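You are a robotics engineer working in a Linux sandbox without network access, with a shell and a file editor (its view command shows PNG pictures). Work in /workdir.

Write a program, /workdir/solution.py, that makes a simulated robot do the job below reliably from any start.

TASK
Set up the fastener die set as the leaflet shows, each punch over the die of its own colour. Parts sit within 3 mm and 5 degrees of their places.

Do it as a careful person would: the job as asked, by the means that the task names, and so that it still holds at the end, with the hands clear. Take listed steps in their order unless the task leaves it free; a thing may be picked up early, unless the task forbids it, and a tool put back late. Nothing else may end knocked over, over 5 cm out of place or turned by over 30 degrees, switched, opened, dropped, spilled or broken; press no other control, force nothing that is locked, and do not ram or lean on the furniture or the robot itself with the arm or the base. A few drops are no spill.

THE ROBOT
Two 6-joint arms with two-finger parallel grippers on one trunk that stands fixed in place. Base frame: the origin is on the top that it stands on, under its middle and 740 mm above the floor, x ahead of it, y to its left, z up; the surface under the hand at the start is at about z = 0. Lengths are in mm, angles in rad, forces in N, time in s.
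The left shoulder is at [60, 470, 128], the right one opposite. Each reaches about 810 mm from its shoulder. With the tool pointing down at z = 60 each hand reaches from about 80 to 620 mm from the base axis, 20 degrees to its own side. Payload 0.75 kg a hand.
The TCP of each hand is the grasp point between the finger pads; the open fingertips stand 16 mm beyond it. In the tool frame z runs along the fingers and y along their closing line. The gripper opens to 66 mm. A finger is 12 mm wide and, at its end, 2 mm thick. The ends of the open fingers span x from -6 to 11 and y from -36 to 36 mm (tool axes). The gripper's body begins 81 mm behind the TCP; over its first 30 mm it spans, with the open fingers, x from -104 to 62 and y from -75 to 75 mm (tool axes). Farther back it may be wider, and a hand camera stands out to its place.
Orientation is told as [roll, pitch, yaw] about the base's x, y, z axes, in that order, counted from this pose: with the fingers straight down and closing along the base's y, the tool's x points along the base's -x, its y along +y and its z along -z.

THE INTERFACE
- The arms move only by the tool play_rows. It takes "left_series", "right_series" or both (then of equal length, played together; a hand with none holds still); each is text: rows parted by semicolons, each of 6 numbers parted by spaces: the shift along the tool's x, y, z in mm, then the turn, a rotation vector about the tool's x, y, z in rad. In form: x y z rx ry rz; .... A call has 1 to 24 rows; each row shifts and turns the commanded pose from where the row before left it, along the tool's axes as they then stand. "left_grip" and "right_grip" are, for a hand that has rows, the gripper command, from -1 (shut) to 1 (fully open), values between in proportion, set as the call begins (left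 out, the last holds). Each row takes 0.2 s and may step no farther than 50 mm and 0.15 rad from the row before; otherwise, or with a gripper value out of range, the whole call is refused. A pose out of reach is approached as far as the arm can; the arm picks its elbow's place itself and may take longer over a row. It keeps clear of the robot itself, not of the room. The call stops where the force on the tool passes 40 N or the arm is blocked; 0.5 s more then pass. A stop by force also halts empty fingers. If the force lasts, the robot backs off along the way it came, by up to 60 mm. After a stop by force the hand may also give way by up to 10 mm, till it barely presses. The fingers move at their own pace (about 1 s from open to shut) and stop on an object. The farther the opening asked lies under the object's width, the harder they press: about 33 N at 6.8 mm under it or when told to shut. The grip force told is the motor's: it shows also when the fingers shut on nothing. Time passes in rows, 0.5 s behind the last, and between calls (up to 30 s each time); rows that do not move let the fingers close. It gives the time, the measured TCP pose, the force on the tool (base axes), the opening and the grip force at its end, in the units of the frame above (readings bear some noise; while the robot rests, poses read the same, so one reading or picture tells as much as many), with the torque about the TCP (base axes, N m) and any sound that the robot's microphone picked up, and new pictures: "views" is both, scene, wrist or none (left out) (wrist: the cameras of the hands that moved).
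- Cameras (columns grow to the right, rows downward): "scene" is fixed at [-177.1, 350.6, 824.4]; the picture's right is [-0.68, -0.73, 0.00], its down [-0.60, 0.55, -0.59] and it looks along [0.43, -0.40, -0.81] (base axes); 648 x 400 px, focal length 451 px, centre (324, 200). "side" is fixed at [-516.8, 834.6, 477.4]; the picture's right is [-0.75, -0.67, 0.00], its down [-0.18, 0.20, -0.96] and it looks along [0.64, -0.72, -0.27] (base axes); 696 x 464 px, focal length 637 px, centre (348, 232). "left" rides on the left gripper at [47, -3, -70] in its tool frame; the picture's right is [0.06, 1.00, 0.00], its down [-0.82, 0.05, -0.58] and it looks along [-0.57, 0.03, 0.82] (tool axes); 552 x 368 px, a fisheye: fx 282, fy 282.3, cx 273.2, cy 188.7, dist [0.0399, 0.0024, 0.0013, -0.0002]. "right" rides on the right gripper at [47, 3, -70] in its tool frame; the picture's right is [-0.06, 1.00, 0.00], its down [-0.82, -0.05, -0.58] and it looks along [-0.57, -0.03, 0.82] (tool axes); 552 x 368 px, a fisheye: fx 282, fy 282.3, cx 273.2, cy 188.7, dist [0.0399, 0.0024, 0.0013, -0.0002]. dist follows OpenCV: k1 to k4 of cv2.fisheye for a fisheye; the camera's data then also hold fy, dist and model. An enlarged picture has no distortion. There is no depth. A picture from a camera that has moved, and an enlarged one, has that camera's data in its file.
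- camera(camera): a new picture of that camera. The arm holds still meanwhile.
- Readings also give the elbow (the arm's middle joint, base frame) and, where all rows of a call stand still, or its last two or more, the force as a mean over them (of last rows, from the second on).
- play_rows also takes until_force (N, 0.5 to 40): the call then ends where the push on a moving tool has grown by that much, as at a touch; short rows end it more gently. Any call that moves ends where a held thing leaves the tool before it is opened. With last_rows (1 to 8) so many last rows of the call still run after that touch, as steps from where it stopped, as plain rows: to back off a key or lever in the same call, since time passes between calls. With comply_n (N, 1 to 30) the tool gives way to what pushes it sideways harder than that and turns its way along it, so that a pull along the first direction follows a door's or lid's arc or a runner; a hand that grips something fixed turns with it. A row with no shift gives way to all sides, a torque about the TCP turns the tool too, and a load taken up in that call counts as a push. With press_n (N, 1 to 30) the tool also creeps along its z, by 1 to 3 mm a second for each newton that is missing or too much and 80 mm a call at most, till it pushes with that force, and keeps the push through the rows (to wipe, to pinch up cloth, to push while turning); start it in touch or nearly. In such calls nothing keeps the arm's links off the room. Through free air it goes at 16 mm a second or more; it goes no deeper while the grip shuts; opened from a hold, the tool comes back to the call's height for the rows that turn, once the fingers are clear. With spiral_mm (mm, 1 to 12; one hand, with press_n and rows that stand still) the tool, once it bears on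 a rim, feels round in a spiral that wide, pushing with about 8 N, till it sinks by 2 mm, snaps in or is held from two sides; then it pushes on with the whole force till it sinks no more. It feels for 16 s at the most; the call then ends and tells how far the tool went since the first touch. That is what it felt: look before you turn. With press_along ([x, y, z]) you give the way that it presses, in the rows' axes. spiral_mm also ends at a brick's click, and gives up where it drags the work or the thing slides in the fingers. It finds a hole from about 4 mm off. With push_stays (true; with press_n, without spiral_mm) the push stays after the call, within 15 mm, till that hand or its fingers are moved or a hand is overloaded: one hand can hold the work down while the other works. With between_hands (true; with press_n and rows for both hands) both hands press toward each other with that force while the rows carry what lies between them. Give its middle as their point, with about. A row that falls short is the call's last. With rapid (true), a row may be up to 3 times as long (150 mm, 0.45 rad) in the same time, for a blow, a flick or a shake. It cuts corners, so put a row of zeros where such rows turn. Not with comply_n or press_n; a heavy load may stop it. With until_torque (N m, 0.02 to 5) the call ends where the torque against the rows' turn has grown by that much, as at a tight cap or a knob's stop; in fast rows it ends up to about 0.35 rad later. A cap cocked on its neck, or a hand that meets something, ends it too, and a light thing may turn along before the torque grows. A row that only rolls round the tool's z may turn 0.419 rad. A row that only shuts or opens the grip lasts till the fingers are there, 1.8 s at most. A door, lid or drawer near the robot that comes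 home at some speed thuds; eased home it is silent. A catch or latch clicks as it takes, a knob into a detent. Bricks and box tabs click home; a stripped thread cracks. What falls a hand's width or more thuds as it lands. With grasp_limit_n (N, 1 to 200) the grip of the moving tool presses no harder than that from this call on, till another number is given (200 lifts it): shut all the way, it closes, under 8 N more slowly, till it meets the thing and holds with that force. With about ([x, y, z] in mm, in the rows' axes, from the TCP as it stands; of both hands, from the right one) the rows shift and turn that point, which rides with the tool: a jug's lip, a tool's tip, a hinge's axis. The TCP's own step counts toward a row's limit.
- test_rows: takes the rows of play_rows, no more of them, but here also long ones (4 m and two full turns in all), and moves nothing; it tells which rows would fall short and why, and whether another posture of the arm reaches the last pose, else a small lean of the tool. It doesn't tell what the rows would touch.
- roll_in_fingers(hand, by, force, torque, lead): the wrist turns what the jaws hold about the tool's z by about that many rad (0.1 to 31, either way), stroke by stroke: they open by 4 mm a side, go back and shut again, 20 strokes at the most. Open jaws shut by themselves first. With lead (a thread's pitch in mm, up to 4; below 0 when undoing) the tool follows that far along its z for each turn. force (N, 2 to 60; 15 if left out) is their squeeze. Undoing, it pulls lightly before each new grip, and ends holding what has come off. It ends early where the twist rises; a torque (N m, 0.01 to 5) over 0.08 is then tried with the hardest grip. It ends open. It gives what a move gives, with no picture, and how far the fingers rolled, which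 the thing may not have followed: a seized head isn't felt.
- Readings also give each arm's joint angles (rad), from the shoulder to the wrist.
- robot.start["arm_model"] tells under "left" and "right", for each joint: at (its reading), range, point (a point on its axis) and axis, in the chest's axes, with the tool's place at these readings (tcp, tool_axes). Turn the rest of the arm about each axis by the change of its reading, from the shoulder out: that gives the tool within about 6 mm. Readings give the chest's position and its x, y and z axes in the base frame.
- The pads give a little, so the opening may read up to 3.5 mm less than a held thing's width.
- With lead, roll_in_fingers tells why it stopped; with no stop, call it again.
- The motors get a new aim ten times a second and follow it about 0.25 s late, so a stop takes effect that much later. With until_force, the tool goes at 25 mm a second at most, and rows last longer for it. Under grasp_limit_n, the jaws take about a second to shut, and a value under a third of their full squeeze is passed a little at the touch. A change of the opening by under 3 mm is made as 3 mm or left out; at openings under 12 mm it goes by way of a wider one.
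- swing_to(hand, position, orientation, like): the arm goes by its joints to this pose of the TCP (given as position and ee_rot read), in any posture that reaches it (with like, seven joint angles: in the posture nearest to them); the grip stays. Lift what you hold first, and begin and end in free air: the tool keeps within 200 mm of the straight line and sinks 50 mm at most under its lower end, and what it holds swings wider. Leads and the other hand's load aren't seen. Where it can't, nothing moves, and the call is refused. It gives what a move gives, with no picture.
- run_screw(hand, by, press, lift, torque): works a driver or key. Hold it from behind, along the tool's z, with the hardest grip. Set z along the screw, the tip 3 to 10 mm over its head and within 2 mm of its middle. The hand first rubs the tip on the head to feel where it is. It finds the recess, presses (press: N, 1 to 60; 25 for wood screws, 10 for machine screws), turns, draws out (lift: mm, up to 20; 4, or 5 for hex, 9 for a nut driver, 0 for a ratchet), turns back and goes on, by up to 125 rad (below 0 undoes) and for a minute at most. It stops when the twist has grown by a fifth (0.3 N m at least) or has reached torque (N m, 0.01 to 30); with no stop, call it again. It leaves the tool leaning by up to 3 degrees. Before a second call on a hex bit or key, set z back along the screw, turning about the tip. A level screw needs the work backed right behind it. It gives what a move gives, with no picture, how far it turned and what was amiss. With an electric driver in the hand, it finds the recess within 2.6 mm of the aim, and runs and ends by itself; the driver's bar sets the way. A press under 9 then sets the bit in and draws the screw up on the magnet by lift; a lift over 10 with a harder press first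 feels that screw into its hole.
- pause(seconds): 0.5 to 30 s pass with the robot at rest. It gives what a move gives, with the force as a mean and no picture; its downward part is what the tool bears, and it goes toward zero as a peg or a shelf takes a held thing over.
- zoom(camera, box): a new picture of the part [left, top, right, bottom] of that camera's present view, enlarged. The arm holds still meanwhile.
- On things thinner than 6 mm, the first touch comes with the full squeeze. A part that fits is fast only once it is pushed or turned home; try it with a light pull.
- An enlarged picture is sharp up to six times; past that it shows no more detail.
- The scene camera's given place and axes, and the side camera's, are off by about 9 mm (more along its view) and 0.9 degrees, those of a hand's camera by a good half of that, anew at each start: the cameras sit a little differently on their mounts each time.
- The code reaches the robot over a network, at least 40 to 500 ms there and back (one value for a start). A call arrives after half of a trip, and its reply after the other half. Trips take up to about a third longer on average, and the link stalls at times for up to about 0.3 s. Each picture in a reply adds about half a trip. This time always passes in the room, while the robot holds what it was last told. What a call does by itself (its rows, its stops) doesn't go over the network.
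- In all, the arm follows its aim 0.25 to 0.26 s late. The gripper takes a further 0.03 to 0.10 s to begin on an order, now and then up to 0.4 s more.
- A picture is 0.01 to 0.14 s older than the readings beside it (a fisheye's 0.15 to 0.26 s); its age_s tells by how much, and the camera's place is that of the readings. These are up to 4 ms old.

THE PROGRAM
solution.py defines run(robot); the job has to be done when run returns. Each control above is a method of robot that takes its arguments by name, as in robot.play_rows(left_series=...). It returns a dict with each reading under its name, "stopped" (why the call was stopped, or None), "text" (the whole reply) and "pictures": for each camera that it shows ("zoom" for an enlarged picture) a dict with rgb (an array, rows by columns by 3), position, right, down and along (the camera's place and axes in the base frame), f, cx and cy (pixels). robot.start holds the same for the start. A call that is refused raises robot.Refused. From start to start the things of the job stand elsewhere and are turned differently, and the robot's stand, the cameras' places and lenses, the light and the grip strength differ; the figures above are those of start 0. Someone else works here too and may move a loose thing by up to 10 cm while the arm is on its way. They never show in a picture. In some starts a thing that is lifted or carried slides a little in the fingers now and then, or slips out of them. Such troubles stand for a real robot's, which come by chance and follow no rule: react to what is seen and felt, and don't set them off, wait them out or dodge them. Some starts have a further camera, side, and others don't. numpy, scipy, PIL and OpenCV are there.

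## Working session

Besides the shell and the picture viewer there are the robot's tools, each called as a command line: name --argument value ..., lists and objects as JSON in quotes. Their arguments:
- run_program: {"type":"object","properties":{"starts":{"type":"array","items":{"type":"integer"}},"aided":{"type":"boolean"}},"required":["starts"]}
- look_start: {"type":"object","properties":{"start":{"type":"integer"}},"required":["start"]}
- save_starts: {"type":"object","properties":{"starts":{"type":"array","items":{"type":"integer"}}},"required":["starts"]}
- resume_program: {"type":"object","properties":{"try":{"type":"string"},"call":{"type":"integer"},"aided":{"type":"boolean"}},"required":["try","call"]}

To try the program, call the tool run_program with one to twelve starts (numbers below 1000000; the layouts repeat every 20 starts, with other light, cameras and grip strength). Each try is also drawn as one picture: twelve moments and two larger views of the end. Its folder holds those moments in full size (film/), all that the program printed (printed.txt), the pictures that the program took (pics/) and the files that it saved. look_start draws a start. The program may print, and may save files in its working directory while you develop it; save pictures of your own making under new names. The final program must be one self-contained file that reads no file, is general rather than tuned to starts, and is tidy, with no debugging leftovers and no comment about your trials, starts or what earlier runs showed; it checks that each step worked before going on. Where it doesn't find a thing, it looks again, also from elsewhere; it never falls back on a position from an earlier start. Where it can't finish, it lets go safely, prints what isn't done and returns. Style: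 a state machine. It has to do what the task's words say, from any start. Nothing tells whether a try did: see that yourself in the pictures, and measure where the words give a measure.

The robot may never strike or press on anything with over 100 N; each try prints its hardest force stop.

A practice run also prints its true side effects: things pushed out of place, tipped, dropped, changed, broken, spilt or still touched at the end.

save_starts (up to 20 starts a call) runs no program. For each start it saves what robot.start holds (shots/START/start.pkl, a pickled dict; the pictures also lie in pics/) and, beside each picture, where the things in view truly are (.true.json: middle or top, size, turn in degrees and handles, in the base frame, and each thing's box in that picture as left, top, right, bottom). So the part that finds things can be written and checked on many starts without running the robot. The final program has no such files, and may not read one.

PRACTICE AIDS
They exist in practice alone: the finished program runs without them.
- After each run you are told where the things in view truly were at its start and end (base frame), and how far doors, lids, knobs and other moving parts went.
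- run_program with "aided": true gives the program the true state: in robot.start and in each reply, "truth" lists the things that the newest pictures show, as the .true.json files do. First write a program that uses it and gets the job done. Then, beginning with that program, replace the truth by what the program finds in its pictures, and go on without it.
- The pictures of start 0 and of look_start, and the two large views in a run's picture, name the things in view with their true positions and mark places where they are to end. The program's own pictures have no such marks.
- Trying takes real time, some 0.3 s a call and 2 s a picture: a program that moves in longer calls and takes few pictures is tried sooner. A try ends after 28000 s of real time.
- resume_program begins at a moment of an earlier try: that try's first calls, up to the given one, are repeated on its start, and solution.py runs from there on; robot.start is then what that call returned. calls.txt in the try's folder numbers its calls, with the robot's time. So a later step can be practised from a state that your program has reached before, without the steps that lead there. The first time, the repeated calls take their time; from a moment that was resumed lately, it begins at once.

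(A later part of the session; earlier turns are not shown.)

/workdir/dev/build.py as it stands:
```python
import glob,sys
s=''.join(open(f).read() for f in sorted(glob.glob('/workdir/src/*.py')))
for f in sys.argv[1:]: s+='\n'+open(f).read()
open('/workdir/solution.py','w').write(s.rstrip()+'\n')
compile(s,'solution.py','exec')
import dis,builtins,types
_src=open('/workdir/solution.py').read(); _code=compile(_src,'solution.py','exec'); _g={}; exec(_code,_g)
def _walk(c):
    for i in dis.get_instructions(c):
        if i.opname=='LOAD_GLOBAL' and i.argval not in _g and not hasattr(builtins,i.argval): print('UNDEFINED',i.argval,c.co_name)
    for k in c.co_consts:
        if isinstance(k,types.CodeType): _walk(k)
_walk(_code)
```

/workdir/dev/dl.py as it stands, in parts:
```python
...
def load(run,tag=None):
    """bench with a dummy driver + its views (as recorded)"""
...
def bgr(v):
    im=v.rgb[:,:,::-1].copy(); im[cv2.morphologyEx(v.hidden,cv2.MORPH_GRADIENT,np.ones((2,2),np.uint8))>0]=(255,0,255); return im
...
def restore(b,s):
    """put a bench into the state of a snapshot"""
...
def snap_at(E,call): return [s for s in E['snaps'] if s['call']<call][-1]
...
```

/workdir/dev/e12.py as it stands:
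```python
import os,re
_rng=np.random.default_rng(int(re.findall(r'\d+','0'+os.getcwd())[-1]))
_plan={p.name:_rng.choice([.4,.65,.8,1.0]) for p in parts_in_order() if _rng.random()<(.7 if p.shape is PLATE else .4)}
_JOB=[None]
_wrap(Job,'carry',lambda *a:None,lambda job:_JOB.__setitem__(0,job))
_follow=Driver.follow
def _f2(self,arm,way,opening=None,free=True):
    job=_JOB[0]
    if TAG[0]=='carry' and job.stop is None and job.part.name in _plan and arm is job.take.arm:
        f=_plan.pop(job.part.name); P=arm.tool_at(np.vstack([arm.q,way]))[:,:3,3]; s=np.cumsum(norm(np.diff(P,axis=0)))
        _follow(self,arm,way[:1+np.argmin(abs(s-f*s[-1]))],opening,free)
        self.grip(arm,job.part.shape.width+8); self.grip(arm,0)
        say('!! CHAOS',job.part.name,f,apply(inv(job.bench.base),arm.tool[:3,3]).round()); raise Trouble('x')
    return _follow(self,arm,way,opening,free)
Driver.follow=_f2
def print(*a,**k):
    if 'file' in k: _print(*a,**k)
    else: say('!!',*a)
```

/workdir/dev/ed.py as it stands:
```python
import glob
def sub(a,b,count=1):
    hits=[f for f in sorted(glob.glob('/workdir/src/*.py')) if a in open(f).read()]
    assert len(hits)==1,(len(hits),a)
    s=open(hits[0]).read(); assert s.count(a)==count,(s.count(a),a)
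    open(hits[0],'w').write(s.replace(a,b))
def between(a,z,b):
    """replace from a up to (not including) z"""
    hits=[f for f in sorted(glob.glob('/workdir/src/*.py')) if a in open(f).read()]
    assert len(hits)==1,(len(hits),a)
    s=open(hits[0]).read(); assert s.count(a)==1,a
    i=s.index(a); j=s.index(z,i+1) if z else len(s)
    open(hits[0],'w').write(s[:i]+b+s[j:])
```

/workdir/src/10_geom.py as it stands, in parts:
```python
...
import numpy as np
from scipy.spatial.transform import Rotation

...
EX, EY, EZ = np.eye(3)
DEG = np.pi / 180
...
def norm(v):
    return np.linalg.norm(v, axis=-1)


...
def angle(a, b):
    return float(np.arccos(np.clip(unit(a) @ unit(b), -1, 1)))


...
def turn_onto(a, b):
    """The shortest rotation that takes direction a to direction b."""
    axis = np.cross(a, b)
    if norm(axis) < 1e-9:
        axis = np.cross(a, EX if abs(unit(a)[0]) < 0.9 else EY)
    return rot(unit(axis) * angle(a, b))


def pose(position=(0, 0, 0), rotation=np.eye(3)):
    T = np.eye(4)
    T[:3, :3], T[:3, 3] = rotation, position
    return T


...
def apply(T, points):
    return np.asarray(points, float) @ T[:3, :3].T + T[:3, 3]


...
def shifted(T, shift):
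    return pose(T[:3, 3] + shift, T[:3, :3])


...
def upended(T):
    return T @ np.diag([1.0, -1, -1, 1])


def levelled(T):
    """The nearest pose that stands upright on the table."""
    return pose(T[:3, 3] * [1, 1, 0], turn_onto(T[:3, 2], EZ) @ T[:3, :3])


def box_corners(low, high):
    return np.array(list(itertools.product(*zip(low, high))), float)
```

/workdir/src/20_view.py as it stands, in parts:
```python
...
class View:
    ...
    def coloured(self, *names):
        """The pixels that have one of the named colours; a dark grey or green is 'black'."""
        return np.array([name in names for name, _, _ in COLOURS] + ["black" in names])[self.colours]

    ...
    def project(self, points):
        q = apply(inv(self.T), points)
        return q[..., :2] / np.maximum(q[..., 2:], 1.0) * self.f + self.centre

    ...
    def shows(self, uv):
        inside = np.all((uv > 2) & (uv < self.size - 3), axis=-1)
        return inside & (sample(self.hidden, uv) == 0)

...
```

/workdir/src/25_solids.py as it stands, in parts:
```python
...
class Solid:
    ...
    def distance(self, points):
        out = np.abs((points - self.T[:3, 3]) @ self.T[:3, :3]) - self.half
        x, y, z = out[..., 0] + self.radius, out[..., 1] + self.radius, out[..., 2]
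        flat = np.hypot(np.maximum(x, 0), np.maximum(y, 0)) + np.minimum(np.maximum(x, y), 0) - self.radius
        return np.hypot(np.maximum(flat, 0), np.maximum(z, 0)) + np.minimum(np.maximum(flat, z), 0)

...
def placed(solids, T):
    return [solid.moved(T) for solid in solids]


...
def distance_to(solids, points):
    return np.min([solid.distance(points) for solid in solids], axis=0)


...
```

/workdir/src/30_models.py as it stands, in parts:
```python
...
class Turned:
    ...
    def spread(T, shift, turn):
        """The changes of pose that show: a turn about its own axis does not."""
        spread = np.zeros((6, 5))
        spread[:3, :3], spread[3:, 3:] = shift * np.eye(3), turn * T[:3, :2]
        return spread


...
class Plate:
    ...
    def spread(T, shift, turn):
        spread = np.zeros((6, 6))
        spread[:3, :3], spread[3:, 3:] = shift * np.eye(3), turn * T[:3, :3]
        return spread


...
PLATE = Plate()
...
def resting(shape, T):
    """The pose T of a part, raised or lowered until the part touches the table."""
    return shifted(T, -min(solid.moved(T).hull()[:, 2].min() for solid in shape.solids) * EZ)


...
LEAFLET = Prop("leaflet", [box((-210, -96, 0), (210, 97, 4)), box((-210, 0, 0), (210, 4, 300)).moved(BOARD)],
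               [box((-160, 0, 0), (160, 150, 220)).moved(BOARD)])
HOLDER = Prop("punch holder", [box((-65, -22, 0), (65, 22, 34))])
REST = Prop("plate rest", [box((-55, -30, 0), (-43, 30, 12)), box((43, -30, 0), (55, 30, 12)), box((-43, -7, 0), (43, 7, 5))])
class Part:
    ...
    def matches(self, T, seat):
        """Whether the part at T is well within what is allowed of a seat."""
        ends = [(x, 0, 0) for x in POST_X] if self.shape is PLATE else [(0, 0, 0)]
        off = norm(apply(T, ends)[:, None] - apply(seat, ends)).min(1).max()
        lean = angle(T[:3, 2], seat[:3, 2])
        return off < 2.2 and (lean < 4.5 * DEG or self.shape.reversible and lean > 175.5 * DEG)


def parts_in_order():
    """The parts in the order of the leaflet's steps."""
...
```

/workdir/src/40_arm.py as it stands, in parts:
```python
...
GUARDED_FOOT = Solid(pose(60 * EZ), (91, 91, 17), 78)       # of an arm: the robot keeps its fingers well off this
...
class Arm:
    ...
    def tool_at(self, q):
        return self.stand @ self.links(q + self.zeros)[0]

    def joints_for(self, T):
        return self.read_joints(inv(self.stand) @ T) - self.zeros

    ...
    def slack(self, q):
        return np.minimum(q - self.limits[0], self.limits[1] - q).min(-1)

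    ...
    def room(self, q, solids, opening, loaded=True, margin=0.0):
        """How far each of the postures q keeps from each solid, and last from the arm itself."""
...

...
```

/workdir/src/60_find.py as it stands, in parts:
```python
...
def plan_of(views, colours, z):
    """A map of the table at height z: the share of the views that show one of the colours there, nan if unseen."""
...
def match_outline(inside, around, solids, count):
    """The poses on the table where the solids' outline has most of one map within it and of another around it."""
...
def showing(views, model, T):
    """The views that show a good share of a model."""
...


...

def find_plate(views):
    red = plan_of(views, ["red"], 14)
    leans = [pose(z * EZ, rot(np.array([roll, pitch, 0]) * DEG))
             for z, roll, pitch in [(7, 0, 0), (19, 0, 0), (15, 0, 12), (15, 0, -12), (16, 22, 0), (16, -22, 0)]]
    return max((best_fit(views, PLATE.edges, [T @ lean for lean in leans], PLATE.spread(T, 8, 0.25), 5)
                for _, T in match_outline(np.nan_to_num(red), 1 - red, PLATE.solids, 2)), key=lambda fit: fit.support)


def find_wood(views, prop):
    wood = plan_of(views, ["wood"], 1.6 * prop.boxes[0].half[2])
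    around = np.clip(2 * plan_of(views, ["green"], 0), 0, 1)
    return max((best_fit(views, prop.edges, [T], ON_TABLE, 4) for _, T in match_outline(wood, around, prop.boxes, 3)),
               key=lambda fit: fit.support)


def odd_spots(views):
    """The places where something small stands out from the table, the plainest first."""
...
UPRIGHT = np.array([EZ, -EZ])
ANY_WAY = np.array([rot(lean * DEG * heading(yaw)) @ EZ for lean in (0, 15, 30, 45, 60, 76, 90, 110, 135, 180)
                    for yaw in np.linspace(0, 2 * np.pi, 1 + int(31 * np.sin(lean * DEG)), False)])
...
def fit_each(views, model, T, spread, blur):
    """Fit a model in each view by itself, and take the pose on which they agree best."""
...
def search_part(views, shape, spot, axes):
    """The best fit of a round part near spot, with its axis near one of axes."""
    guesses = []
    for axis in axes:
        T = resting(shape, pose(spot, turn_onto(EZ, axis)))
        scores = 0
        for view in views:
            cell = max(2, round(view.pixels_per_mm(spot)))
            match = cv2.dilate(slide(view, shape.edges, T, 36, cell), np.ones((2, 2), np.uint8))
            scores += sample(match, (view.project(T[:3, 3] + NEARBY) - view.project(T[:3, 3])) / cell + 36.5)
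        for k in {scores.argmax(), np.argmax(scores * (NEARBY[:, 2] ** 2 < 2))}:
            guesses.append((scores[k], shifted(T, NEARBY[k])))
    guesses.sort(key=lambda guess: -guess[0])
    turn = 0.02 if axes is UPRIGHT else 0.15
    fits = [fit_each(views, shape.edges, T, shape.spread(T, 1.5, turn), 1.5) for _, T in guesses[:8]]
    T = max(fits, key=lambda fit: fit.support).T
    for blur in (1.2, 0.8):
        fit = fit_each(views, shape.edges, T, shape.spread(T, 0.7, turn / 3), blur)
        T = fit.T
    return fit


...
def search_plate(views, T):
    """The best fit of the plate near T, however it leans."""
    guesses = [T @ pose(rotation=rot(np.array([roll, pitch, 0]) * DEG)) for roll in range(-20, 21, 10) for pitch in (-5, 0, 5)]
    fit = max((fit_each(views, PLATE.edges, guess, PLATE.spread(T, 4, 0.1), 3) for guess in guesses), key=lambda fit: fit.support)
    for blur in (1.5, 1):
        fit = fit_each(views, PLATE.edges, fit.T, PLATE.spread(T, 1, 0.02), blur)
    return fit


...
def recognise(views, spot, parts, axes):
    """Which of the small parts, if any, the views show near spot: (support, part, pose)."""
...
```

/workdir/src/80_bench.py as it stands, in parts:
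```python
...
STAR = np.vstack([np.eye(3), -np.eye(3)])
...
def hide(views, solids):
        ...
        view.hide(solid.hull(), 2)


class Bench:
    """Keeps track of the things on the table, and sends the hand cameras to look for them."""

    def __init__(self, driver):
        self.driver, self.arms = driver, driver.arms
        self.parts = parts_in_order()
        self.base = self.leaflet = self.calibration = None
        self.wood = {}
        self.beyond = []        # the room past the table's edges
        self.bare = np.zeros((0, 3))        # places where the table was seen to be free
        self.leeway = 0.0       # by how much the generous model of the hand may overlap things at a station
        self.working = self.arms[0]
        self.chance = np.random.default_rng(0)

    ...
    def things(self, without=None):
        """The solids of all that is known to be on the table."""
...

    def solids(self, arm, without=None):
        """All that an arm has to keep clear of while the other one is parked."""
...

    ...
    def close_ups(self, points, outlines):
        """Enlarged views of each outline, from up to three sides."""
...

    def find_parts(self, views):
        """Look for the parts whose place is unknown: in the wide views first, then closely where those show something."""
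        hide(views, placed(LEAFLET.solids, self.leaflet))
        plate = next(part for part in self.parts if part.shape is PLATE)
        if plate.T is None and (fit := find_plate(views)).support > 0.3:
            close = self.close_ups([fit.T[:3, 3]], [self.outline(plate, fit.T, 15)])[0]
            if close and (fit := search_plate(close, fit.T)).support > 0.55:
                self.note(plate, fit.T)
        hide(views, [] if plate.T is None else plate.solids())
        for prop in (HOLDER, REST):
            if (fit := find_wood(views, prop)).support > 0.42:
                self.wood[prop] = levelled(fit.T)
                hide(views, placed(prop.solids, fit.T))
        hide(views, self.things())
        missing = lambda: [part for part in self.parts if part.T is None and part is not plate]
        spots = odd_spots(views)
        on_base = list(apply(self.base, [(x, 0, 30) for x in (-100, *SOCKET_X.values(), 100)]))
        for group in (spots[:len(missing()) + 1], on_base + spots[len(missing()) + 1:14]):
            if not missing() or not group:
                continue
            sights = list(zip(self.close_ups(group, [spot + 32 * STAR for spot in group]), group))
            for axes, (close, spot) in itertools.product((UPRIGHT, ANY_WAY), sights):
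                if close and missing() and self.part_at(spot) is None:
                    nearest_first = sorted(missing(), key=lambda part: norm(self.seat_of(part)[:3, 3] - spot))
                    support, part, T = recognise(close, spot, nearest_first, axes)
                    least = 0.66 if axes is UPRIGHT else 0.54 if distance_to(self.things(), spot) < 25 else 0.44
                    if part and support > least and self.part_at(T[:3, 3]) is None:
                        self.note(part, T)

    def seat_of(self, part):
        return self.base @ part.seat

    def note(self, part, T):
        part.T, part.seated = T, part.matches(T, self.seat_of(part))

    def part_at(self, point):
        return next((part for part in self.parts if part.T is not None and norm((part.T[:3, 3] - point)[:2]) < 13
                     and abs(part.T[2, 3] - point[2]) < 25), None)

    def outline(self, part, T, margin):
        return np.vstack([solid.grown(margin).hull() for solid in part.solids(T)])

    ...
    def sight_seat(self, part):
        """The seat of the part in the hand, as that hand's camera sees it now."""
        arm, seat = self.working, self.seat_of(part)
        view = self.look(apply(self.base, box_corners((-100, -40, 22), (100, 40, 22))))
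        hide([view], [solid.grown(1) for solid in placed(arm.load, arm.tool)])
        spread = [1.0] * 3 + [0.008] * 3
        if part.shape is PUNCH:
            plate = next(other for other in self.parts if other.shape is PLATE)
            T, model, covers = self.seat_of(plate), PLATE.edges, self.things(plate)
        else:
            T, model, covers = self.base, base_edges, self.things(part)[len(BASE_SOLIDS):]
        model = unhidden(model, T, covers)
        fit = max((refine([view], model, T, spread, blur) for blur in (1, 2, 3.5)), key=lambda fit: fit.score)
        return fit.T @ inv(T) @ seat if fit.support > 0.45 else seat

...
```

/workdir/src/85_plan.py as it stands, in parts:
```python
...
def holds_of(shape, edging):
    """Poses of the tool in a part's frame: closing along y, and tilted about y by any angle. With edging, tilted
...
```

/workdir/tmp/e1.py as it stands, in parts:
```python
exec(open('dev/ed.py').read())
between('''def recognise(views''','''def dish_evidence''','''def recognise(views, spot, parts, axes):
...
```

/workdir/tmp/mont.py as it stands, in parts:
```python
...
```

View /workdir/tmp/v.png

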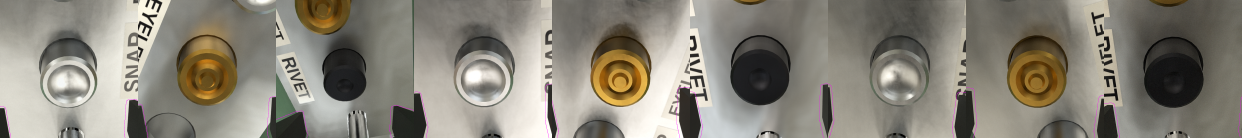

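```bash
cd /workdir && python - <<'E'
exec(open('dev/ed.py').read())
sub('''        T = resting(shape, pose(spot, turn_onto(EZ, axis)))
''','''        T = shifted(resting(shape, pose(spot, turn_onto(EZ, axis))), max(spot[2] - 30, 0) * EZ)
''')
sub('''        self.parts = parts_in_order()
''','''        self.parts = parts_in_order()
        self.plate = next(part for part in self.parts if part.shape is PLATE)
''')
between("    def find_parts(self, views):","    def seat_of(",'''    def find_parts(self, views):
        """Look for the parts whose place is unknown: in the wide views first, then closely where those show something."""
        plate = self.plate
        hide(views, placed(LEAFLET.solids, self.leaflet))
        if plate.T is None and (T := find_plate(views)) is not None:
            close = self.close_ups([T[:3, 3]], [self.outline(plate, T, 15)])[0]
            if close and (fit := search_plate(close, T)).support > 0.55:
                self.note(plate, fit.T)
        hide(views, [] if plate.T is None else plate.solids())
        for prop in (HOLDER, REST):
            if (fit := find_wood(views, prop)).support > 0.42:
                self.wood[prop] = levelled(fit.T)
                hide(views, placed(prop.solids, fit.T))
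        hide(views, self.things())
        spots, plainest = odd_spots(views), len(self.missing()) + 1
        self.examine(spots[:plainest])
        self.examine(perches(self.base, 100, [0], 32) + perches(plate.T, 68, [0], 13) * plate.seated + spots[plainest:14])
        self.examine(perches(self.base, 100, [-27, 27], 32))
        self.examine(perches(plate.T, 68, [-10, 10], 13) + perches(self.wood.get(HOLDER), 50, [0], 40)
                     + perches(self.wood.get(REST), 50, [-16, 16], 20))

    def missing(self):
        return [part for part in self.parts if part.T is None and part is not self.plate]

    def examine(self, spots):
        """Look closely at the spots for the small parts that are missing: standing at first, then leaning or lying."""
        if not spots or not self.missing():
            return
        sights = list(zip(self.close_ups(spots, [spot + 32 * STAR for spot in spots]), spots))
        for axes, (close, spot) in itertools.product((UPRIGHT, ANY_WAY), sights):
            if close and self.missing() and not self.taken(spot):
                nearest_first = sorted(self.missing(), key=lambda part: norm(self.seat_of(part)[:3, 3] - spot))
                support, part, T = recognise(close, spot, nearest_first, axes)
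                least = 0.66 if axes is UPRIGHT else 0.54 if distance_to(self.things(), spot) < 25 else 0.44
                if part and support > least and not self.taken(T[:3, 3]):
                    self.note(part, T)

''')
between("    def part_at(","    def outline(",'''    def taken(self, point):
        """Whether a small part is known to be at a point."""
        return any(norm((part.T[:3, 3] - point)[:2]) < 13 and abs(part.T[2, 3] - point[2]) < 20
                   for part in self.parts if part.T is not None and part is not self.plate)

''')
sub('''            plate = next(other for other in self.parts if other.shape is PLATE)
            T, model, covers = self.seat_of(plate), PLATE.edges, self.things(plate)''','''            T, model, covers = self.seat_of(self.plate), PLATE.edges, self.things(self.plate)''')
sub('''class Bench:
''','''def perches(T, half_length, rows, height):
    """Spots in rows along the top of a thing at T, where a small part is hard to make out from afar."""
    places = itertools.product(np.linspace(-half_length, half_length, 1 + round(half_length / 17)), rows, [height])
    return [] if T is None else list(apply(T, list(places)))


class Bench:
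''')
sub("part.T, part.seated = T, part.matches(T, self.seat_of(part))","part.T, part.seated = T, bool(part.matches(T, self.seat_of(part)))")
between("def find_plate(views):","def find_wood(",'''def cover_red(views, T, reach):
    """The pose within reach of T, leaning any way, in which the plate's outline best covers what the views show
    as red; and the share of the outline that is red."""
    corners = box_corners(-PLATE.solids[0].half, PLATE.solids[0].half)
    layers = [np.uint8(np.dstack([view.coloured("red"), ~view.coloured("red")]) & (view.hidden == 0)[..., None])[::4, ::4].copy()
              for view in views]

    def posed(x):
        return shifted(T @ pose(rotation=Rotation.from_euler("xyz", x[3:]).as_matrix()), x[:3])

    def covered(x):
        points, sums = apply(posed(x), corners), np.zeros(2)
        for view, layer in zip(views, layers):
            mask = np.zeros(layer.shape[:2], np.uint8)
            cv2.fillConvexPoly(mask, cv2.convexHull(np.int32(view.project(points))), 1, shift=2)
            sums += np.multiply(cv2.mean(layer, mask)[:2], cv2.countNonZero(mask))
        return sums

    bounds = [(-limit, limit) for limit in (reach, reach, reach, 1.6, 0.7, 0.4)]
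    x = differential_evolution(lambda x: covered(x) @ [-1, 0.6], bounds, "rand1bin", 70, 8, seed=0, polish=False).x
    return posed(x), covered(x)[0] / max(covered(x).sum(), 1)


def find_plate(views):
    """The plate's rough pose, or None."""
    reds = {z: plan_of(views, ["red"], z) for z in (14, 45, 76, 107)}
    _, T = max(((score, shifted(T, z * EZ)) for z, red in reds.items()
                for score, T in match_outline(np.nan_to_num(red), 1 - red, PLATE.solids, 1)), key=lambda match: match[0])
    T, share = cover_red(showing(views, PLATE.edges, T), T, 45)
    return T if share > 0.6 else None


''')
sub("from scipy.spatial.transform import Rotation","from scipy.optimize import differential_evolution\nfrom scipy.spatial.transform import Rotation")
E
cat > tmp/pl.py <<'E'
exec(open('dev/dl.py').read())
for run in sys.argv[1:]:
    V,E=pickle.load(open(run+'/views.pkl','rb'))
    s=[s for s in E['snaps'] if s['state']=='find_parts'][0]; nxt=[s for s in E['snaps'] if s['state']=='choose'][0]
    b,W,E=load(run,[i for i,m in enumerate(V) if m['tag']=='survey' and m['call']<s['call']+1]); restore(b,nxt)
    for v in W: v.T=v.arm.tool_at(v.q)@v.arm.mount
    hide(W,placed(LEAFLET.solids,b.leaflet)); t=time.time()
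    _c=cover_red
    def cover_red(*a):
        r=_c(*a); print(run[5:],len(a[0]),'%.2f'%r[1],end=' '); return r
    T=find_plate(W); cover_red=_c; P=b.plate.T
    print(None if T is None else ((T-P)[:3,3].round(1),[round(min(angle(T[:3,k],s*P[:3,k]) for s in(1,-1))/DEG,1) for k in (0,2)]),'%.1fs'%(time.time()-t))
E
python tmp/pl.py runs/019_* runs/020_* runs/021_* runs/016_*
```

```text
Traceback (most recent call last):
  File "/workdir/tmp/pl.py", line 11, in <module>
    T=find_plate(W); cover_red=_c; P=b.plate.T
  File "/workdir/src/60_find.py", line 102, in find_plate
    T, share = cover_red(showing(views, PLATE.edges, T), T, 45)
               ~~~~~~~~~^^^^^^^^^^^^^^^^^^^^^^^^^^^^^^^^^^^^^^^
  File "/workdir/tmp/pl.py", line 10, in cover_red
    r=_c(*a); print(run[5:],len(a[0]),'%.2f'%r[1],end=' '); return r
  File "/workdir/src/60_find.py", line 93, in cover_red
    x = differential_evolution(lambda x: covered(x) @ [-1, 0.6], bounds, "rand1bin", 70, 8, seed=0, polish=False).x
        ~~~~~~~~~~~~~~~~~~~~~~^^^^^^^^^^^^^^^^^^^^^^^^^^^^^^^^^^^^^^^^^^^^^^^^^^^^^^^^^^^^^^^^^^^^^^^^^^^^^^^^^^^
ValueError: Please select a valid mutation strategy
```

```bash
cd /workdir && python - <<'E'
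exec(open('dev/ed.py').read())
sub('bounds, "rand1bin", 70, 8, seed=0, polish=False).x','bounds, maxiter=40, popsize=12, seed=0, polish=False).x')
E
python tmp/pl.py runs/019_* runs/020_* runs/021_* runs/016_* 2>&1 | tail -22
```

```text
019_start301 7 0.88 (array([-0.6,  0.2,  3.6]), [1.2, 19.3]) 4.1s
019_start304 6 0.88 (array([ 1.4, -1.4,  0.3]), [1.0, 5.3]) 3.8s
019_start305 5 0.92 (array([ 0.1,  0.9, -0.9]), [1.7, 3.4]) 3.9s
019_start307 8 0.93 (array([-0.1, -1.3, -2.9]), [0.5, 10.6]) 3.7s
019_start308 9 0.86 (array([0.9, 0.9, 0.8]), [1.0, 9.6]) 4.0s
020_start309 6 0.89 (array([-0.4,  0.6,  0. ]), [1.5, 6.9]) 4.1s
020_start310 4 0.95 (array([-0.6,  0.1,  6.7]), [2.1, 32.5]) 3.9s
020_start314 6 0.90 (array([ 0.4, -1.8, -2.7]), [1.7, 5.0]) 4.0s
020_start316 8 0.89 (array([-0.9, -2.8, -1.6]), [2.2, 7.3]) 3.8s
020_start328 6 0.87 (array([ 0.7, -0.1,  1.1]), [0.8, 19.0]) 4.0s
021_start317 8 0.90 (array([-3. , -0.2,  1.1]), [0.6, 10.8]) 3.9s
021_start318 8 0.89 (array([ 1.2, -1. ,  1.7]), [0.8, 11.0]) 3.7s
021_start319 9 0.87 (array([-0. ,  2.3, -1.1]), [0.9, 2.8]) 3.6s
021_start320 7 0.88 (array([-0.7,  0.1, -2.4]), [1.8, 5.0]) 3.6s
016_start306 8 0.91 (array([-1.8, -0.5,  2.2]), [1.0, 23.9]) 4.2s
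016_start308 7 0.88 (array([ 0.6, -0.1,  2.8]), [1.8, 18.0]) 4.0s
016_start311 10 0.90 (array([0.5, 1. , 3.7]), [2.2, 29.7]) 4.1s
016_start312 7 0.89 (array([ 0.9, -1.2,  1.1]), [1.9, 32.5]) 4.0s
016_start313 8 0.90 (array([ 1.1,  1.7, -1.9]), [0.5, 6.0]) 4.1s
```

```bash
cd /workdir && python - <<'E'
exec(open('dev/ed.py').read())
sub('for roll in range(-20, 21, 10) for pitch in (-5, 0, 5)]','for roll in range(-90, 90, 9) for pitch in (-3, 3)]')
sub('''    fit = max((fit_each(views, PLATE.edges, guess, PLATE.spread(T, 4, 0.1), 3) for guess in guesses), key=lambda fit: fit.support)
''','''    fit = max((fit_each(views, PLATE.edges, guess if guess[2, 2] > 0 else upended(guess), PLATE.spread(T, 4, 0.1), 3)
               for guess in guesses), key=lambda fit: fit.support)
''')
E
cat >> tmp/pl.py <<'E'
    ids=[i for i,m in enumerate(V) if m['tag']=='find_parts'][:3]; C=[v for v in load(run,ids)[1] if v.shows(v.project(P[:3,3]))]; t=time.time()
    f=search_plate(C,T); T=f.T; print('      ',len(C),'%.2f'%f.support,(T-P)[:3,3].round(1),[round(min(angle(T[:3,k],s*P[:3,k]) for s in(1,-1))/DEG,1) for k in (0,2)],'%.1fs'%(time.time()-t))
E
python tmp/pl.py runs/019_* runs/020_* runs/021_* runs/016_* 2>&1 | grep '^   ' | paste - -
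```

```text
       3 0.87 [ 0. -0. -0.] [0.0, 0.0] 0.8s	       3 0.80 [-0. -0.  0.] [0.0, 0.0] 0.8s
       3 0.87 [0. 0. 0.] [0.0, 0.0] 1.0s	       3 0.76 [-0. -0.  0.] [0.0, 0.0] 1.0s
       3 0.82 [-0.  0. -0.] [0.0, 0.0] 0.9s	       3 0.84 [ 0. -0.  0.] [0.0, 0.0] 1.0s
       3 0.85 [-0.  0.  0.] [0.0, 0.0] 0.9s	       3 0.86 [ 0.  0. -0.] [0.0, 0.0] 0.9s
       3 0.86 [-0. -0. -0.] [0.0, 0.0] 0.9s	       3 0.78 [-0.  -0.1  0. ] [0.1, 0.2] 0.9s
       3 0.84 [ 0. -0. -0.] [0.0, 0.0] 1.0s	       3 0.89 [-0.  0.  0.] [0.0, 0.0] 0.9s
       3 0.83 [-0.  0.  0.] [0.0, 0.1] 0.8s	       3 0.88 [ 0. -0.  0.] [0.0, 0.0] 1.0s
       3 0.82 [-0. -0.  0.] [0.0, 0.0] 0.9s	       3 0.81 [-0. -0.  0.] [0.0, 0.1] 1.0s
       3 0.78 [0. 0. 0.] [0.0, 0.0] 0.9s	       3 0.85 [-0.  0.  0.] [0.0, 0.0] 0.9s
       3 0.82 [-0.  0. -0.] [0.0, 0.0] 1.0s	
```

```bash
cd /workdir && sed -i "s/^_plan=.*/_plan={p.name:_rng.choice([.8,.9,1.0]) for p in parts_in_order() if _rng.random()<(1 if p.shape is PLATE else .4 if p.shape is PUNCH else .2)}/" dev/e12.py && python dev/build.py dev/log.py dev/e9.py dev/e12.py
```

```text
(no output)
```

run_program --starts '[337,339,323,329]' --aided true

```text
start 337: the program ran to its end; ended at 1600 s after 1073 calls; force stops 0; side effects: none; picture: runs/022_start337/film.png
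truly, at the start (base frame, mm): snap die middle [226.0, 45.0, 12.0], turned 49.0 degrees; snap punch middle [530.0, -317.0, 19.0], turned 28.0 degrees; eyelet die middle [96.0, -80.0, 12.0], turned 129.0 degrees; eyelet punch middle [325.0, -211.0, 19.0], turned 111.0 degrees; rivet die middle [88.0, 128.0, 12.0], turned 34.0 degrees; rivet punch middle [303.0, -81.0, 19.0], turned -104.0 degrees; die spring middle [305.0, -162.0, 20.0], turned 34.0 degrees; die spring middle [-2.0, 129.0, 20.0], turned -79.0 degrees; punch plate middle [350.0, -436.0, 18.0], turned 175.0 degrees; plate rest middle [287.0, -439.0, 6.0], turned -18.0 degrees; punch holder middle [417.0, -276.0, 17.0], turned -45.0 degrees
truly, at the end (base frame, mm):

start 339: the program ran to its end; ended at 1686 s after 1155 calls; force stops 0; side effects: none; picture: runs/022_start339/film.png
truly, at the start (base frame, mm): snap die middle [260.0, 36.0, 12.0], turned 154.0 degrees; snap punch middle [146.0, -293.0, 24.0], turned -56.0 degrees; eyelet die middle [302.0, 9.0, 12.0], turned -131.0 degrees; eyelet punch middle [177.0, -352.0, 19.0], turned 43.0 degrees; rivet die middle [27.0, -215.0, 12.0], turned 120.0 degrees; rivet punch middle [322.0, -191.0, 19.0], turned -168.0 degrees; die spring middle [290.0, 146.0, 20.0], turned -170.0 degrees; die spring middle [268.0, 205.0, 20.0], turned 26.0 degrees; punch plate middle [252.0, -127.0, 7.0], turned 90.0 degrees; leaflet middle [487.0, -67.0, 133.0], turned -86.0 degrees; punch holder middle [250.0, -340.0, 17.0], turned -90.0 degrees; plate rest middle [141.0, -308.0, 6.0], turned -90.0 degrees
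truly, at the end (base frame, mm): snap die middle [160.0, -76.0, 24.0], turned -177.0 degrees; snap punch middle [160.0, -76.0, 72.0], turned -30.0 degrees; eyelet die middle [160.0, -110.0, 24.0], turned -135.0 degrees; eyelet punch middle [160.0, -110.0, 72.0], turned 93.0 degrees; rivet die middle [160.0, -144.0, 24.0], turned -69.0 degrees; rivet punch middle [160.0, -144.0, 72.0], turned -176.0 degrees; die spring middle [160.0, -179.0, 42.0], turned 172.0 degrees; die spring middle [160.0, -42.0, 42.0], turned -4.0 degrees; punch plate middle [160.0, -110.0, 69.0], turned 90.0 degrees; punch holder middle [250.0, -340.0, 17.0], turned -90.0 degrees; plate rest middle [140.0, -308.0, 6.0], turned -91.0 degrees

start 323: the program ran to its end; ended at 1316 s after 985 calls; force stops 0; side effects: none; picture: runs/022_start323/film.png
truly, at the start (base frame, mm): snap die middle [212.0, -54.0, 12.0], turned 151.0 degrees; snap punch middle [320.0, -307.0, 19.0], turned -157.0 degrees; eyelet die middle [79.0, -105.0, 12.0], turned -115.0 degrees; eyelet punch middle [203.0, -119.0, 19.0], turned 78.0 degrees; rivet die middle [132.0, -126.0, 12.0], turned -102.0 degrees; rivet punch middle [281.0, -241.0, 19.0], turned 63.0 degrees; die spring middle [41.0, 93.0, 20.0], turned 11.0 degrees; die spring middle [109.0, -58.0, 20.0], turned -21.0 degrees; punch plate middle [397.0, -242.0, 7.0], turned -43.0 degrees; plate rest middle [368.0, -438.0, 6.0], turned -45.0 degrees; punch holder middle [417.0, -346.0, 17.0], turned -45.0 degrees; reel cheek middle [693.0, 538.0, 9.0], turned 135.0 degrees; leaflet middle [673.0, 235.0, 133.0], turned 135.0 degrees; scrap tray middle [643.0, 672.0, 11.0], turned 135.0 degrees; leaflet middle [456.0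, -59.0, 133.0], turned -47.0 degrees
truly, at the end (base frame, mm): snap die middle [167.0, -223.0, 24.0], turned -145.0 degrees; snap punch middle [167.0, -223.0, 72.0], turned 173.0 degrees; eyelet die middle [191.0, -247.0, 24.0], turned 134.0 degrees; eyelet punch middle [191.0, -247.0, 72.0], turned -24.0 degrees; rivet die middle [215.0, -271.0, 24.0], turned -80.0 degrees; rivet punch middle [216.0, -271.0, 72.0], turned -140.0 degrees; die spring middle [143.0, -199.0, 42.0], turned 173.0 degrees; die spring middle [239.0, -296.0, 42.0], turned 152.0 degrees; punch plate middle [191.0, -247.0, 69.0], turned -45.0 degrees; plate rest middle [368.0, -438.0, 6.0], turned -45.0 degrees; punch holder middle [417.0, -346.0, 17.0], turned -45.0 degrees

start 329: the program ran to its end; ended at 1945 s after 1037 calls; force stops 0; side effects: none; picture: runs/022_start329/film.png
truly, at the start (base frame, mm): snap die middle [466.0, -65.0, 12.0], turned -154.0 degrees; snap punch middle [310.0, -180.0, 19.0], turned 45.0 degrees; eyelet die middle [378.0, -16.0, 12.0], turned 161.0 degrees; eyelet punch middle [369.0, 57.0, 19.0], turned 27.0 degrees; rivet die middle [437.0, 36.0, 12.0], turned -93.0 degrees; rivet punch middle [447.0, -119.0, 19.0], turned -24.0 degrees; die spring middle [428.0, 148.0, 20.0], turned -159.0 degrees; die spring middle [227.0, 96.0, 20.0], turned 150.0 degrees; punch plate middle [237.0, -305.0, 14.0], turned -39.0 degrees; punch holder middle [400.0, -290.0, 17.0], turned -90.0 degrees; plate rest middle [290.0, -318.0, 6.0], turned -84.0 degrees; leaflet middle [623.0, -45.0, 133.0], turned -93.0 degrees
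truly, at the end (base frame, mm): snap die middle [310.0, -26.0, 24.0], turned -107.0 degrees; snap punch middle [310.0, -26.0, 72.0], turned 22.0 degrees; eyelet die middle [310.0, -60.0, 24.0], turned -166.0 degrees; eyelet punch middle [310.0, -60.0, 72.0], turned 55.0 degrees; rivet die middle [310.0, -94.0, 24.0], turned -103.0 degrees; rivet punch middle [310.0, -94.0, 72.0], turned 47.0 degrees; die spring middle [310.0, 8.0, 42.0], turned 179.0 degrees; die spring middle [310.0, -128.0, 42.0], turned 130.0 degrees; punch plate middle [310.0, -60.0, 69.0], turned -90.0 degrees; plate rest middle [290.0, -318.0, 6.0], turned -84.0 degrees; punch holder middle [400.0, -290.0, 17.0], turned -90.0 degrees
```

```bash
cd /workdir; for r in 337 339 323 329; do echo "# $r"; awk '/!!/{f=1} f' runs/022_start$r/say.txt | grep '!!\|found\|plan' | grep -v 'CARRY: x' | cut -c1-66 | head -36 | paste - - ; done; tail -12 runs/022_start337/say.txt | cut -c1-150
```

```text
# 337
234 !! CHAOS snap die 0.8 [-14.  20.  90.]	512   found snap die MISSING eyelet die [ 89. -81.  12.] 0 rivet d
669   found snap die [298. -81.  10.] 92 eyelet die [ 89. -81.  11	669   plan snap die right beta 45 open 36.0 stop [160. -10.  12.]
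696   plan snap die right beta 0 open 36.0 stop None	734   plan eyelet die right beta 0 open 36.0 stop None
767   plan rivet die right beta -15 open 36.0 stop None	800   plan left spring left beta -25 open 37.6 stop None
843   plan right spring right beta 0 open 37.6 stop None	891   plan punch plate right beta 0 open 58.0 stop None
896 !! APPROACH: the punch plate is not where it was	936   found punch plate [ 335. -506.   13.] 19 snap punch [ 524. -
936 !! No way was found to bring the punch plate to its seat.	966   found punch plate [ 335. -506.   13.] 19 snap punch [ 524. -
966 !! No way was found to bring the punch plate to its seat.	1002   found punch plate [ 335. -506.   13.] 19 snap punch [ 524. 
1002 !! No way was found to bring the punch plate to its seat.	1033   found punch plate [ 335. -506.   13.] 19 snap punch [ 524. 
1033 !! No way was found to bring the punch plate to its seat.	1070   found punch plate [ 335. -506.   13.] 19 snap punch [ 524. 
1070 !! No way was found to bring the punch plate to its seat.	1073 !! Not in place: punch plate, snap punch, eyelet punch, rivet
# 339
377 !! CHAOS right spring 1.0 [ 59.   2. 147.]	474   found punch plate [ 254. -128.    6.] 0 snap punch [ 147. -2
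487   plan punch plate right beta 0 open 58.0 stop None	509 !! CHAOS punch plate 0.9 [  1.  11. 140.]
551   found punch plate [ 315. -157.    7.] 0 snap punch [ 147. -2	551   plan punch plate right beta 0 open 58.0 stop None
592   plan snap punch right beta 0 open 35.0 stop None	628   plan eyelet punch right beta 9 open 35.0 stop None
659   plan rivet punch right beta 0 open 35.0 stop None	664 !! APPROACH: the rivet punch is not where it was
714   found rivet punch [ 298. -292.   10.] 90 ['punch holder', 'p	714 !! No way was found to bring the rivet punch to its seat.
762   found rivet punch [ 298. -291.    9.] 88 ['punch holder', 'p	762   plan rivet punch right beta -115 open 25.0 stop [240.  50.  
803   plan rivet punch left beta 50 open 35.0 stop [100.  50.  19.	829   plan rivet punch right beta 0 open 35.0 stop None
851 !! CHAOS rivet punch 0.9 [ 31.  -0. 181.]	1141   found ['punch holder', 'plate rest']
1155 !! The die set is set up.	
# 323
359 !! CHAOS right spring 1.0 [ 70.   4. 157.]	446   found punch plate [ 394. -242.    7.] 1 snap punch [ 316. -3
458   plan punch plate right beta 0 open 58.0 stop None	476 !! CHAOS punch plate 1.0 [ -4.  -0. 138.]
518   found snap punch [ 316. -307.   19.] 0 eyelet punch [ 199. -	518   plan snap punch right beta 0 open 35.0 stop None
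550   plan eyelet punch right beta 0 open 35.0 stop None	568 !! CHAOS eyelet punch 0.9 [ -9.  20. 143.]
791   found eyelet punch [ 192. -227.   95.] 0 rivet punch [ 277. 	791   plan eyelet punch right beta 0 open 35.0 stop None
824   plan rivet punch right beta 0 open 35.0 stop None	841 !! CHAOS rivet punch 0.9 [ 34.  12. 141.]
939   found rivet punch [ 223. -267.   95.] 0 ['punch holder', 'pl	939   plan rivet punch right beta 0 open 35.0 stop None
985 !! The die set is set up.	
# 329
317 !! CHAOS rivet die 0.8 [14. 29. 98.]	458   found rivet die [339. -56.  31.] 89 left spring [431. 146.  
458   plan rivet die right beta -125 open 30.0 stop [ 120. -110.  	487   plan rivet die right beta 45 open 36.0 stop [ 220. -110.   1
511   plan rivet die right beta 0 open 36.0 stop None	542   plan left spring left beta -9 open 37.6 stop None
577   plan right spring right beta -19 open 37.6 stop None	625   plan punch plate right beta -5 open 52.0 stop None
631 !! APPROACH: the punch plate is not where it was	672   found punch plate [ 181. -301.    6.] 0 snap punch [ 313. -1
672   plan punch plate right beta 0 open 58.0 stop None	691 !! CHAOS punch plate 1.0 [ -2.   1. 135.]
740   found snap punch [ 313. -181.   19.] 0 eyelet punch [372.  5	740   plan snap punch right beta -9 open 35.0 stop None
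780   plan eyelet punch left beta -25 open 35.0 stop None	804 !! CHAOS eyelet punch 1.0 [  0.  -1. 141.]
891   found rivet punch [ 450. -121.   18.] 0 ['punch holder', 'pl	891   plan rivet punch right beta -5 open 35.0 stop None
909 !! CHAOS rivet punch 0.8 [ 31.  39. 138.]	955   found rivet punch [425. -74.   9.] 90 ['punch holder', 'plat
955   plan rivet punch right beta 85 open 35.0 stop [220. -10.   9	983   plan rivet punch right beta 55 open 35.0 stop None
1037 !! The die set is set up.	
1002 == SURVEY punch plate t=1488 cpu=397
1021 == FIND_PARTS punch plate t=1513 cpu=398
1033   found punch plate [ 335. -506.   13.] 19 snap punch [ 524. -316.   19.] 0 eyelet punch [ 318. -212.   19.] 0 rivet punch [285. -24.  19.] 179 [
1033 == CHOOSE punch plate t=1535 cpu=405
1033 !! No way was found to bring the punch plate to its seat.
1033 == SURVEY punch plate t=1535 cpu=406
1058 == FIND_PARTS punch plate t=1568 cpu=407
1070   found punch plate [ 335. -506.   13.] 19 snap punch [ 524. -316.   19.] 0 eyelet punch [ 318. -212.   19.] 0 rivet punch [285. -24.  19.] 179 [
1070 == CHOOSE punch plate t=1589 cpu=414
1070 !! No way was found to bring the punch plate to its seat.
1070 == FINISH punch plate t=1589 cpu=414
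1073 !! Not in place: punch plate, snap punch, eyelet punch, rivet punch.
```

```bash
cd /workdir && cat tmp/g.py | head -30; python - <<'E'
exec(open('/workdir/dev/dl.py').read())
run='runs/022_start337'; V,E=pickle.load(open(run+'/views.pkl','rb'))
ims=[bgr(v) for v in load(run,list(range(len(V)-3,len(V))))[1]]
f=sorted(glob.glob(run+'/film/*'))
print(f[-3:])
a=cv2.imread(run+'/film.png')[600:,:640]; a=cv2.resize(a,None,fx=552/a.shape[0],fy=552/a.shape[0])
cv2.imwrite('tmp/v.png',cv2.resize(np.hstack(ims[:2]+[a]),None,fx=.7,fy=.7,interpolation=cv2.INTER_AREA))
E
```

```text
import sys; a_=sys.argv[1:]; sys.argv=sys.argv[:1]
exec(open('tmp/t.py').read())
def report(b,p,T):
    H=holds_of(p.shape)
    for arm in b.arms:
        sol=b.solids(arm,p); parts=np.tile(T@p.shape.turns,(len(H),1,1)); tools=parts@np.repeat(H,len(p.shape.turns),0); q=arm.joints_for(tools)
        ok=np.nonzero((arm.slack(q)>-.1)&(tools[:,2,2]<-.2))[0]
        if not len(ok): continue
        c=arm.room(q[ok],sol,p.shape.width+6,False); sol=sol+[GUARDED_FOOT]; o=np.argsort(-np.minimum(c.min(1),100*arm.slack(q[ok])))[:3]
        for i in o: print(arm.name,ok[i]//2//72,(ok[i]//2%72)*5-180,q[ok[i]],'slack %.2f'%arm.slack(q[ok[i]]),c[i].min().round(1),sol[c[i].argmin()].half)
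b=setup('runs/010_start211'); p=part(b,'punch plate')
for x in b.parts[:5]: x.T=b.seat_of(x)
print(inv(b.wood[HOLDER])@p.T); report(b,p,p.T)
b,V,E=load('runs/013_start311',[0]); s=[s for s in E['snaps'] if s['part']=='punch plate'][1]; restore(b,s); p=part(b,'punch plate'); print(inv(b.wood[HOLDER])@p.T); report(b,p,p.T)
['runs/022_start337/film/09_1114s.png', 'runs/022_start337/film/10_1376s.png', 'runs/022_start337/film/11_1600s.png']
```

View /workdir/tmp/v.png

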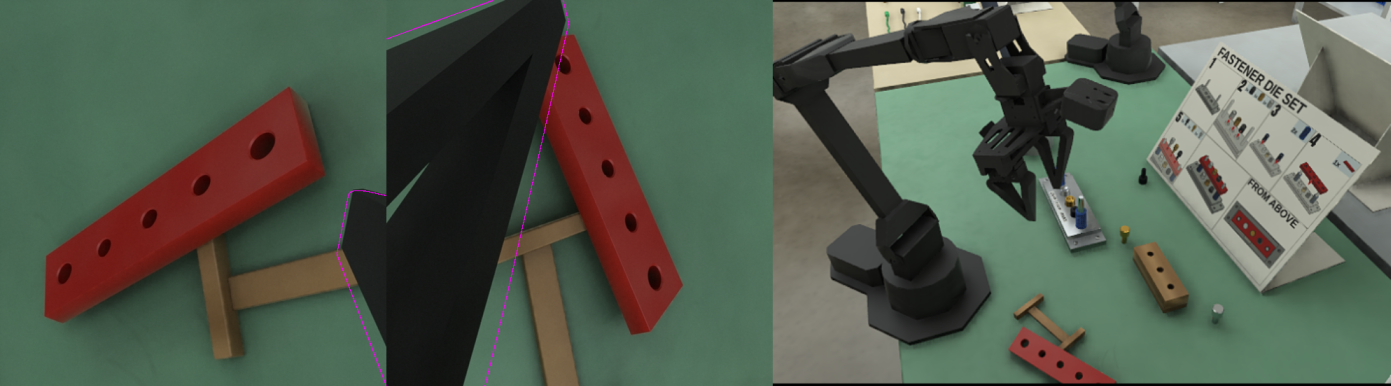

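```bash
cd /workdir && cat >> dev/dl.py <<'E'
def report(b,p,T,n=3):
    H=holds_of(p.shape,0)
    for arm in b.arms:
        sol=b.solids(arm,p); parts=np.tile(T@p.shape.turns,(len(H),1,1)); tools=parts@np.repeat(H,len(p.shape.turns),0); q=arm.joints_for(tools)
        ok=np.nonzero((arm.slack(q)>-.1)&(tools[:,2,2]<-.2))[0]
        if not len(ok): continue
        c=arm.room(q[ok],sol,p.shape.width+6,False); sol=sol+[GUARDED_FOOT]; o=np.argsort(-np.minimum(c.min(1),100*arm.slack(q[ok])))[:n]; k=len(p.shape.turns)
        for i in o: print(arm.name,ok[i]//k//72,(ok[i]//k%72)*5-180,q[ok[i]],'slack %.2f'%arm.slack(q[ok[i]]),c[i].min().round(1),sol[c[i].argmin()].half)
E
python - <<'E'
exec(open('/workdir/dev/dl.py').read())
b,V,E=load('runs/022_start337',[]); restore(b,snap_at(E,937)); p=b.plate; print(p.T); report(b,p,p.T)
for s in b.beyond: print(s.distance(p.T[:3,3]))
E
ls shots/17/pics shots/8/pics; python tmp/mont.py tmp/v.png 5 0.48 $(for i in $(seq 0 19); do ls shots/$i/pics/*scene.png | head -1; done)
```

```text
None
shots/17/pics:
000_left.json
000_left.png
000_left.true.json
000_right.json
000_right.png
000_right.true.json
000_scene.json
000_scene.png
000_scene.true.json
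000_side.json
000_side.png
000_side.true.json

shots/8/pics:
000_left.json
000_left.png
000_left.true.json
000_right.json
000_right.png
000_right.true.json
000_scene.json
000_scene.png
000_scene.true.json
000_side.json
000_side.png
000_side.true.jsonTraceback (most recent call last):
  File "<stdin>", line 2, in <module>
  File "<string>", line 125, in report
ValueError: matmul: Input operand 0 does not have enough dimensions (has 0, gufunc core with signature (n?,k),(k,m?)->(n?,m?) requires 1)
```

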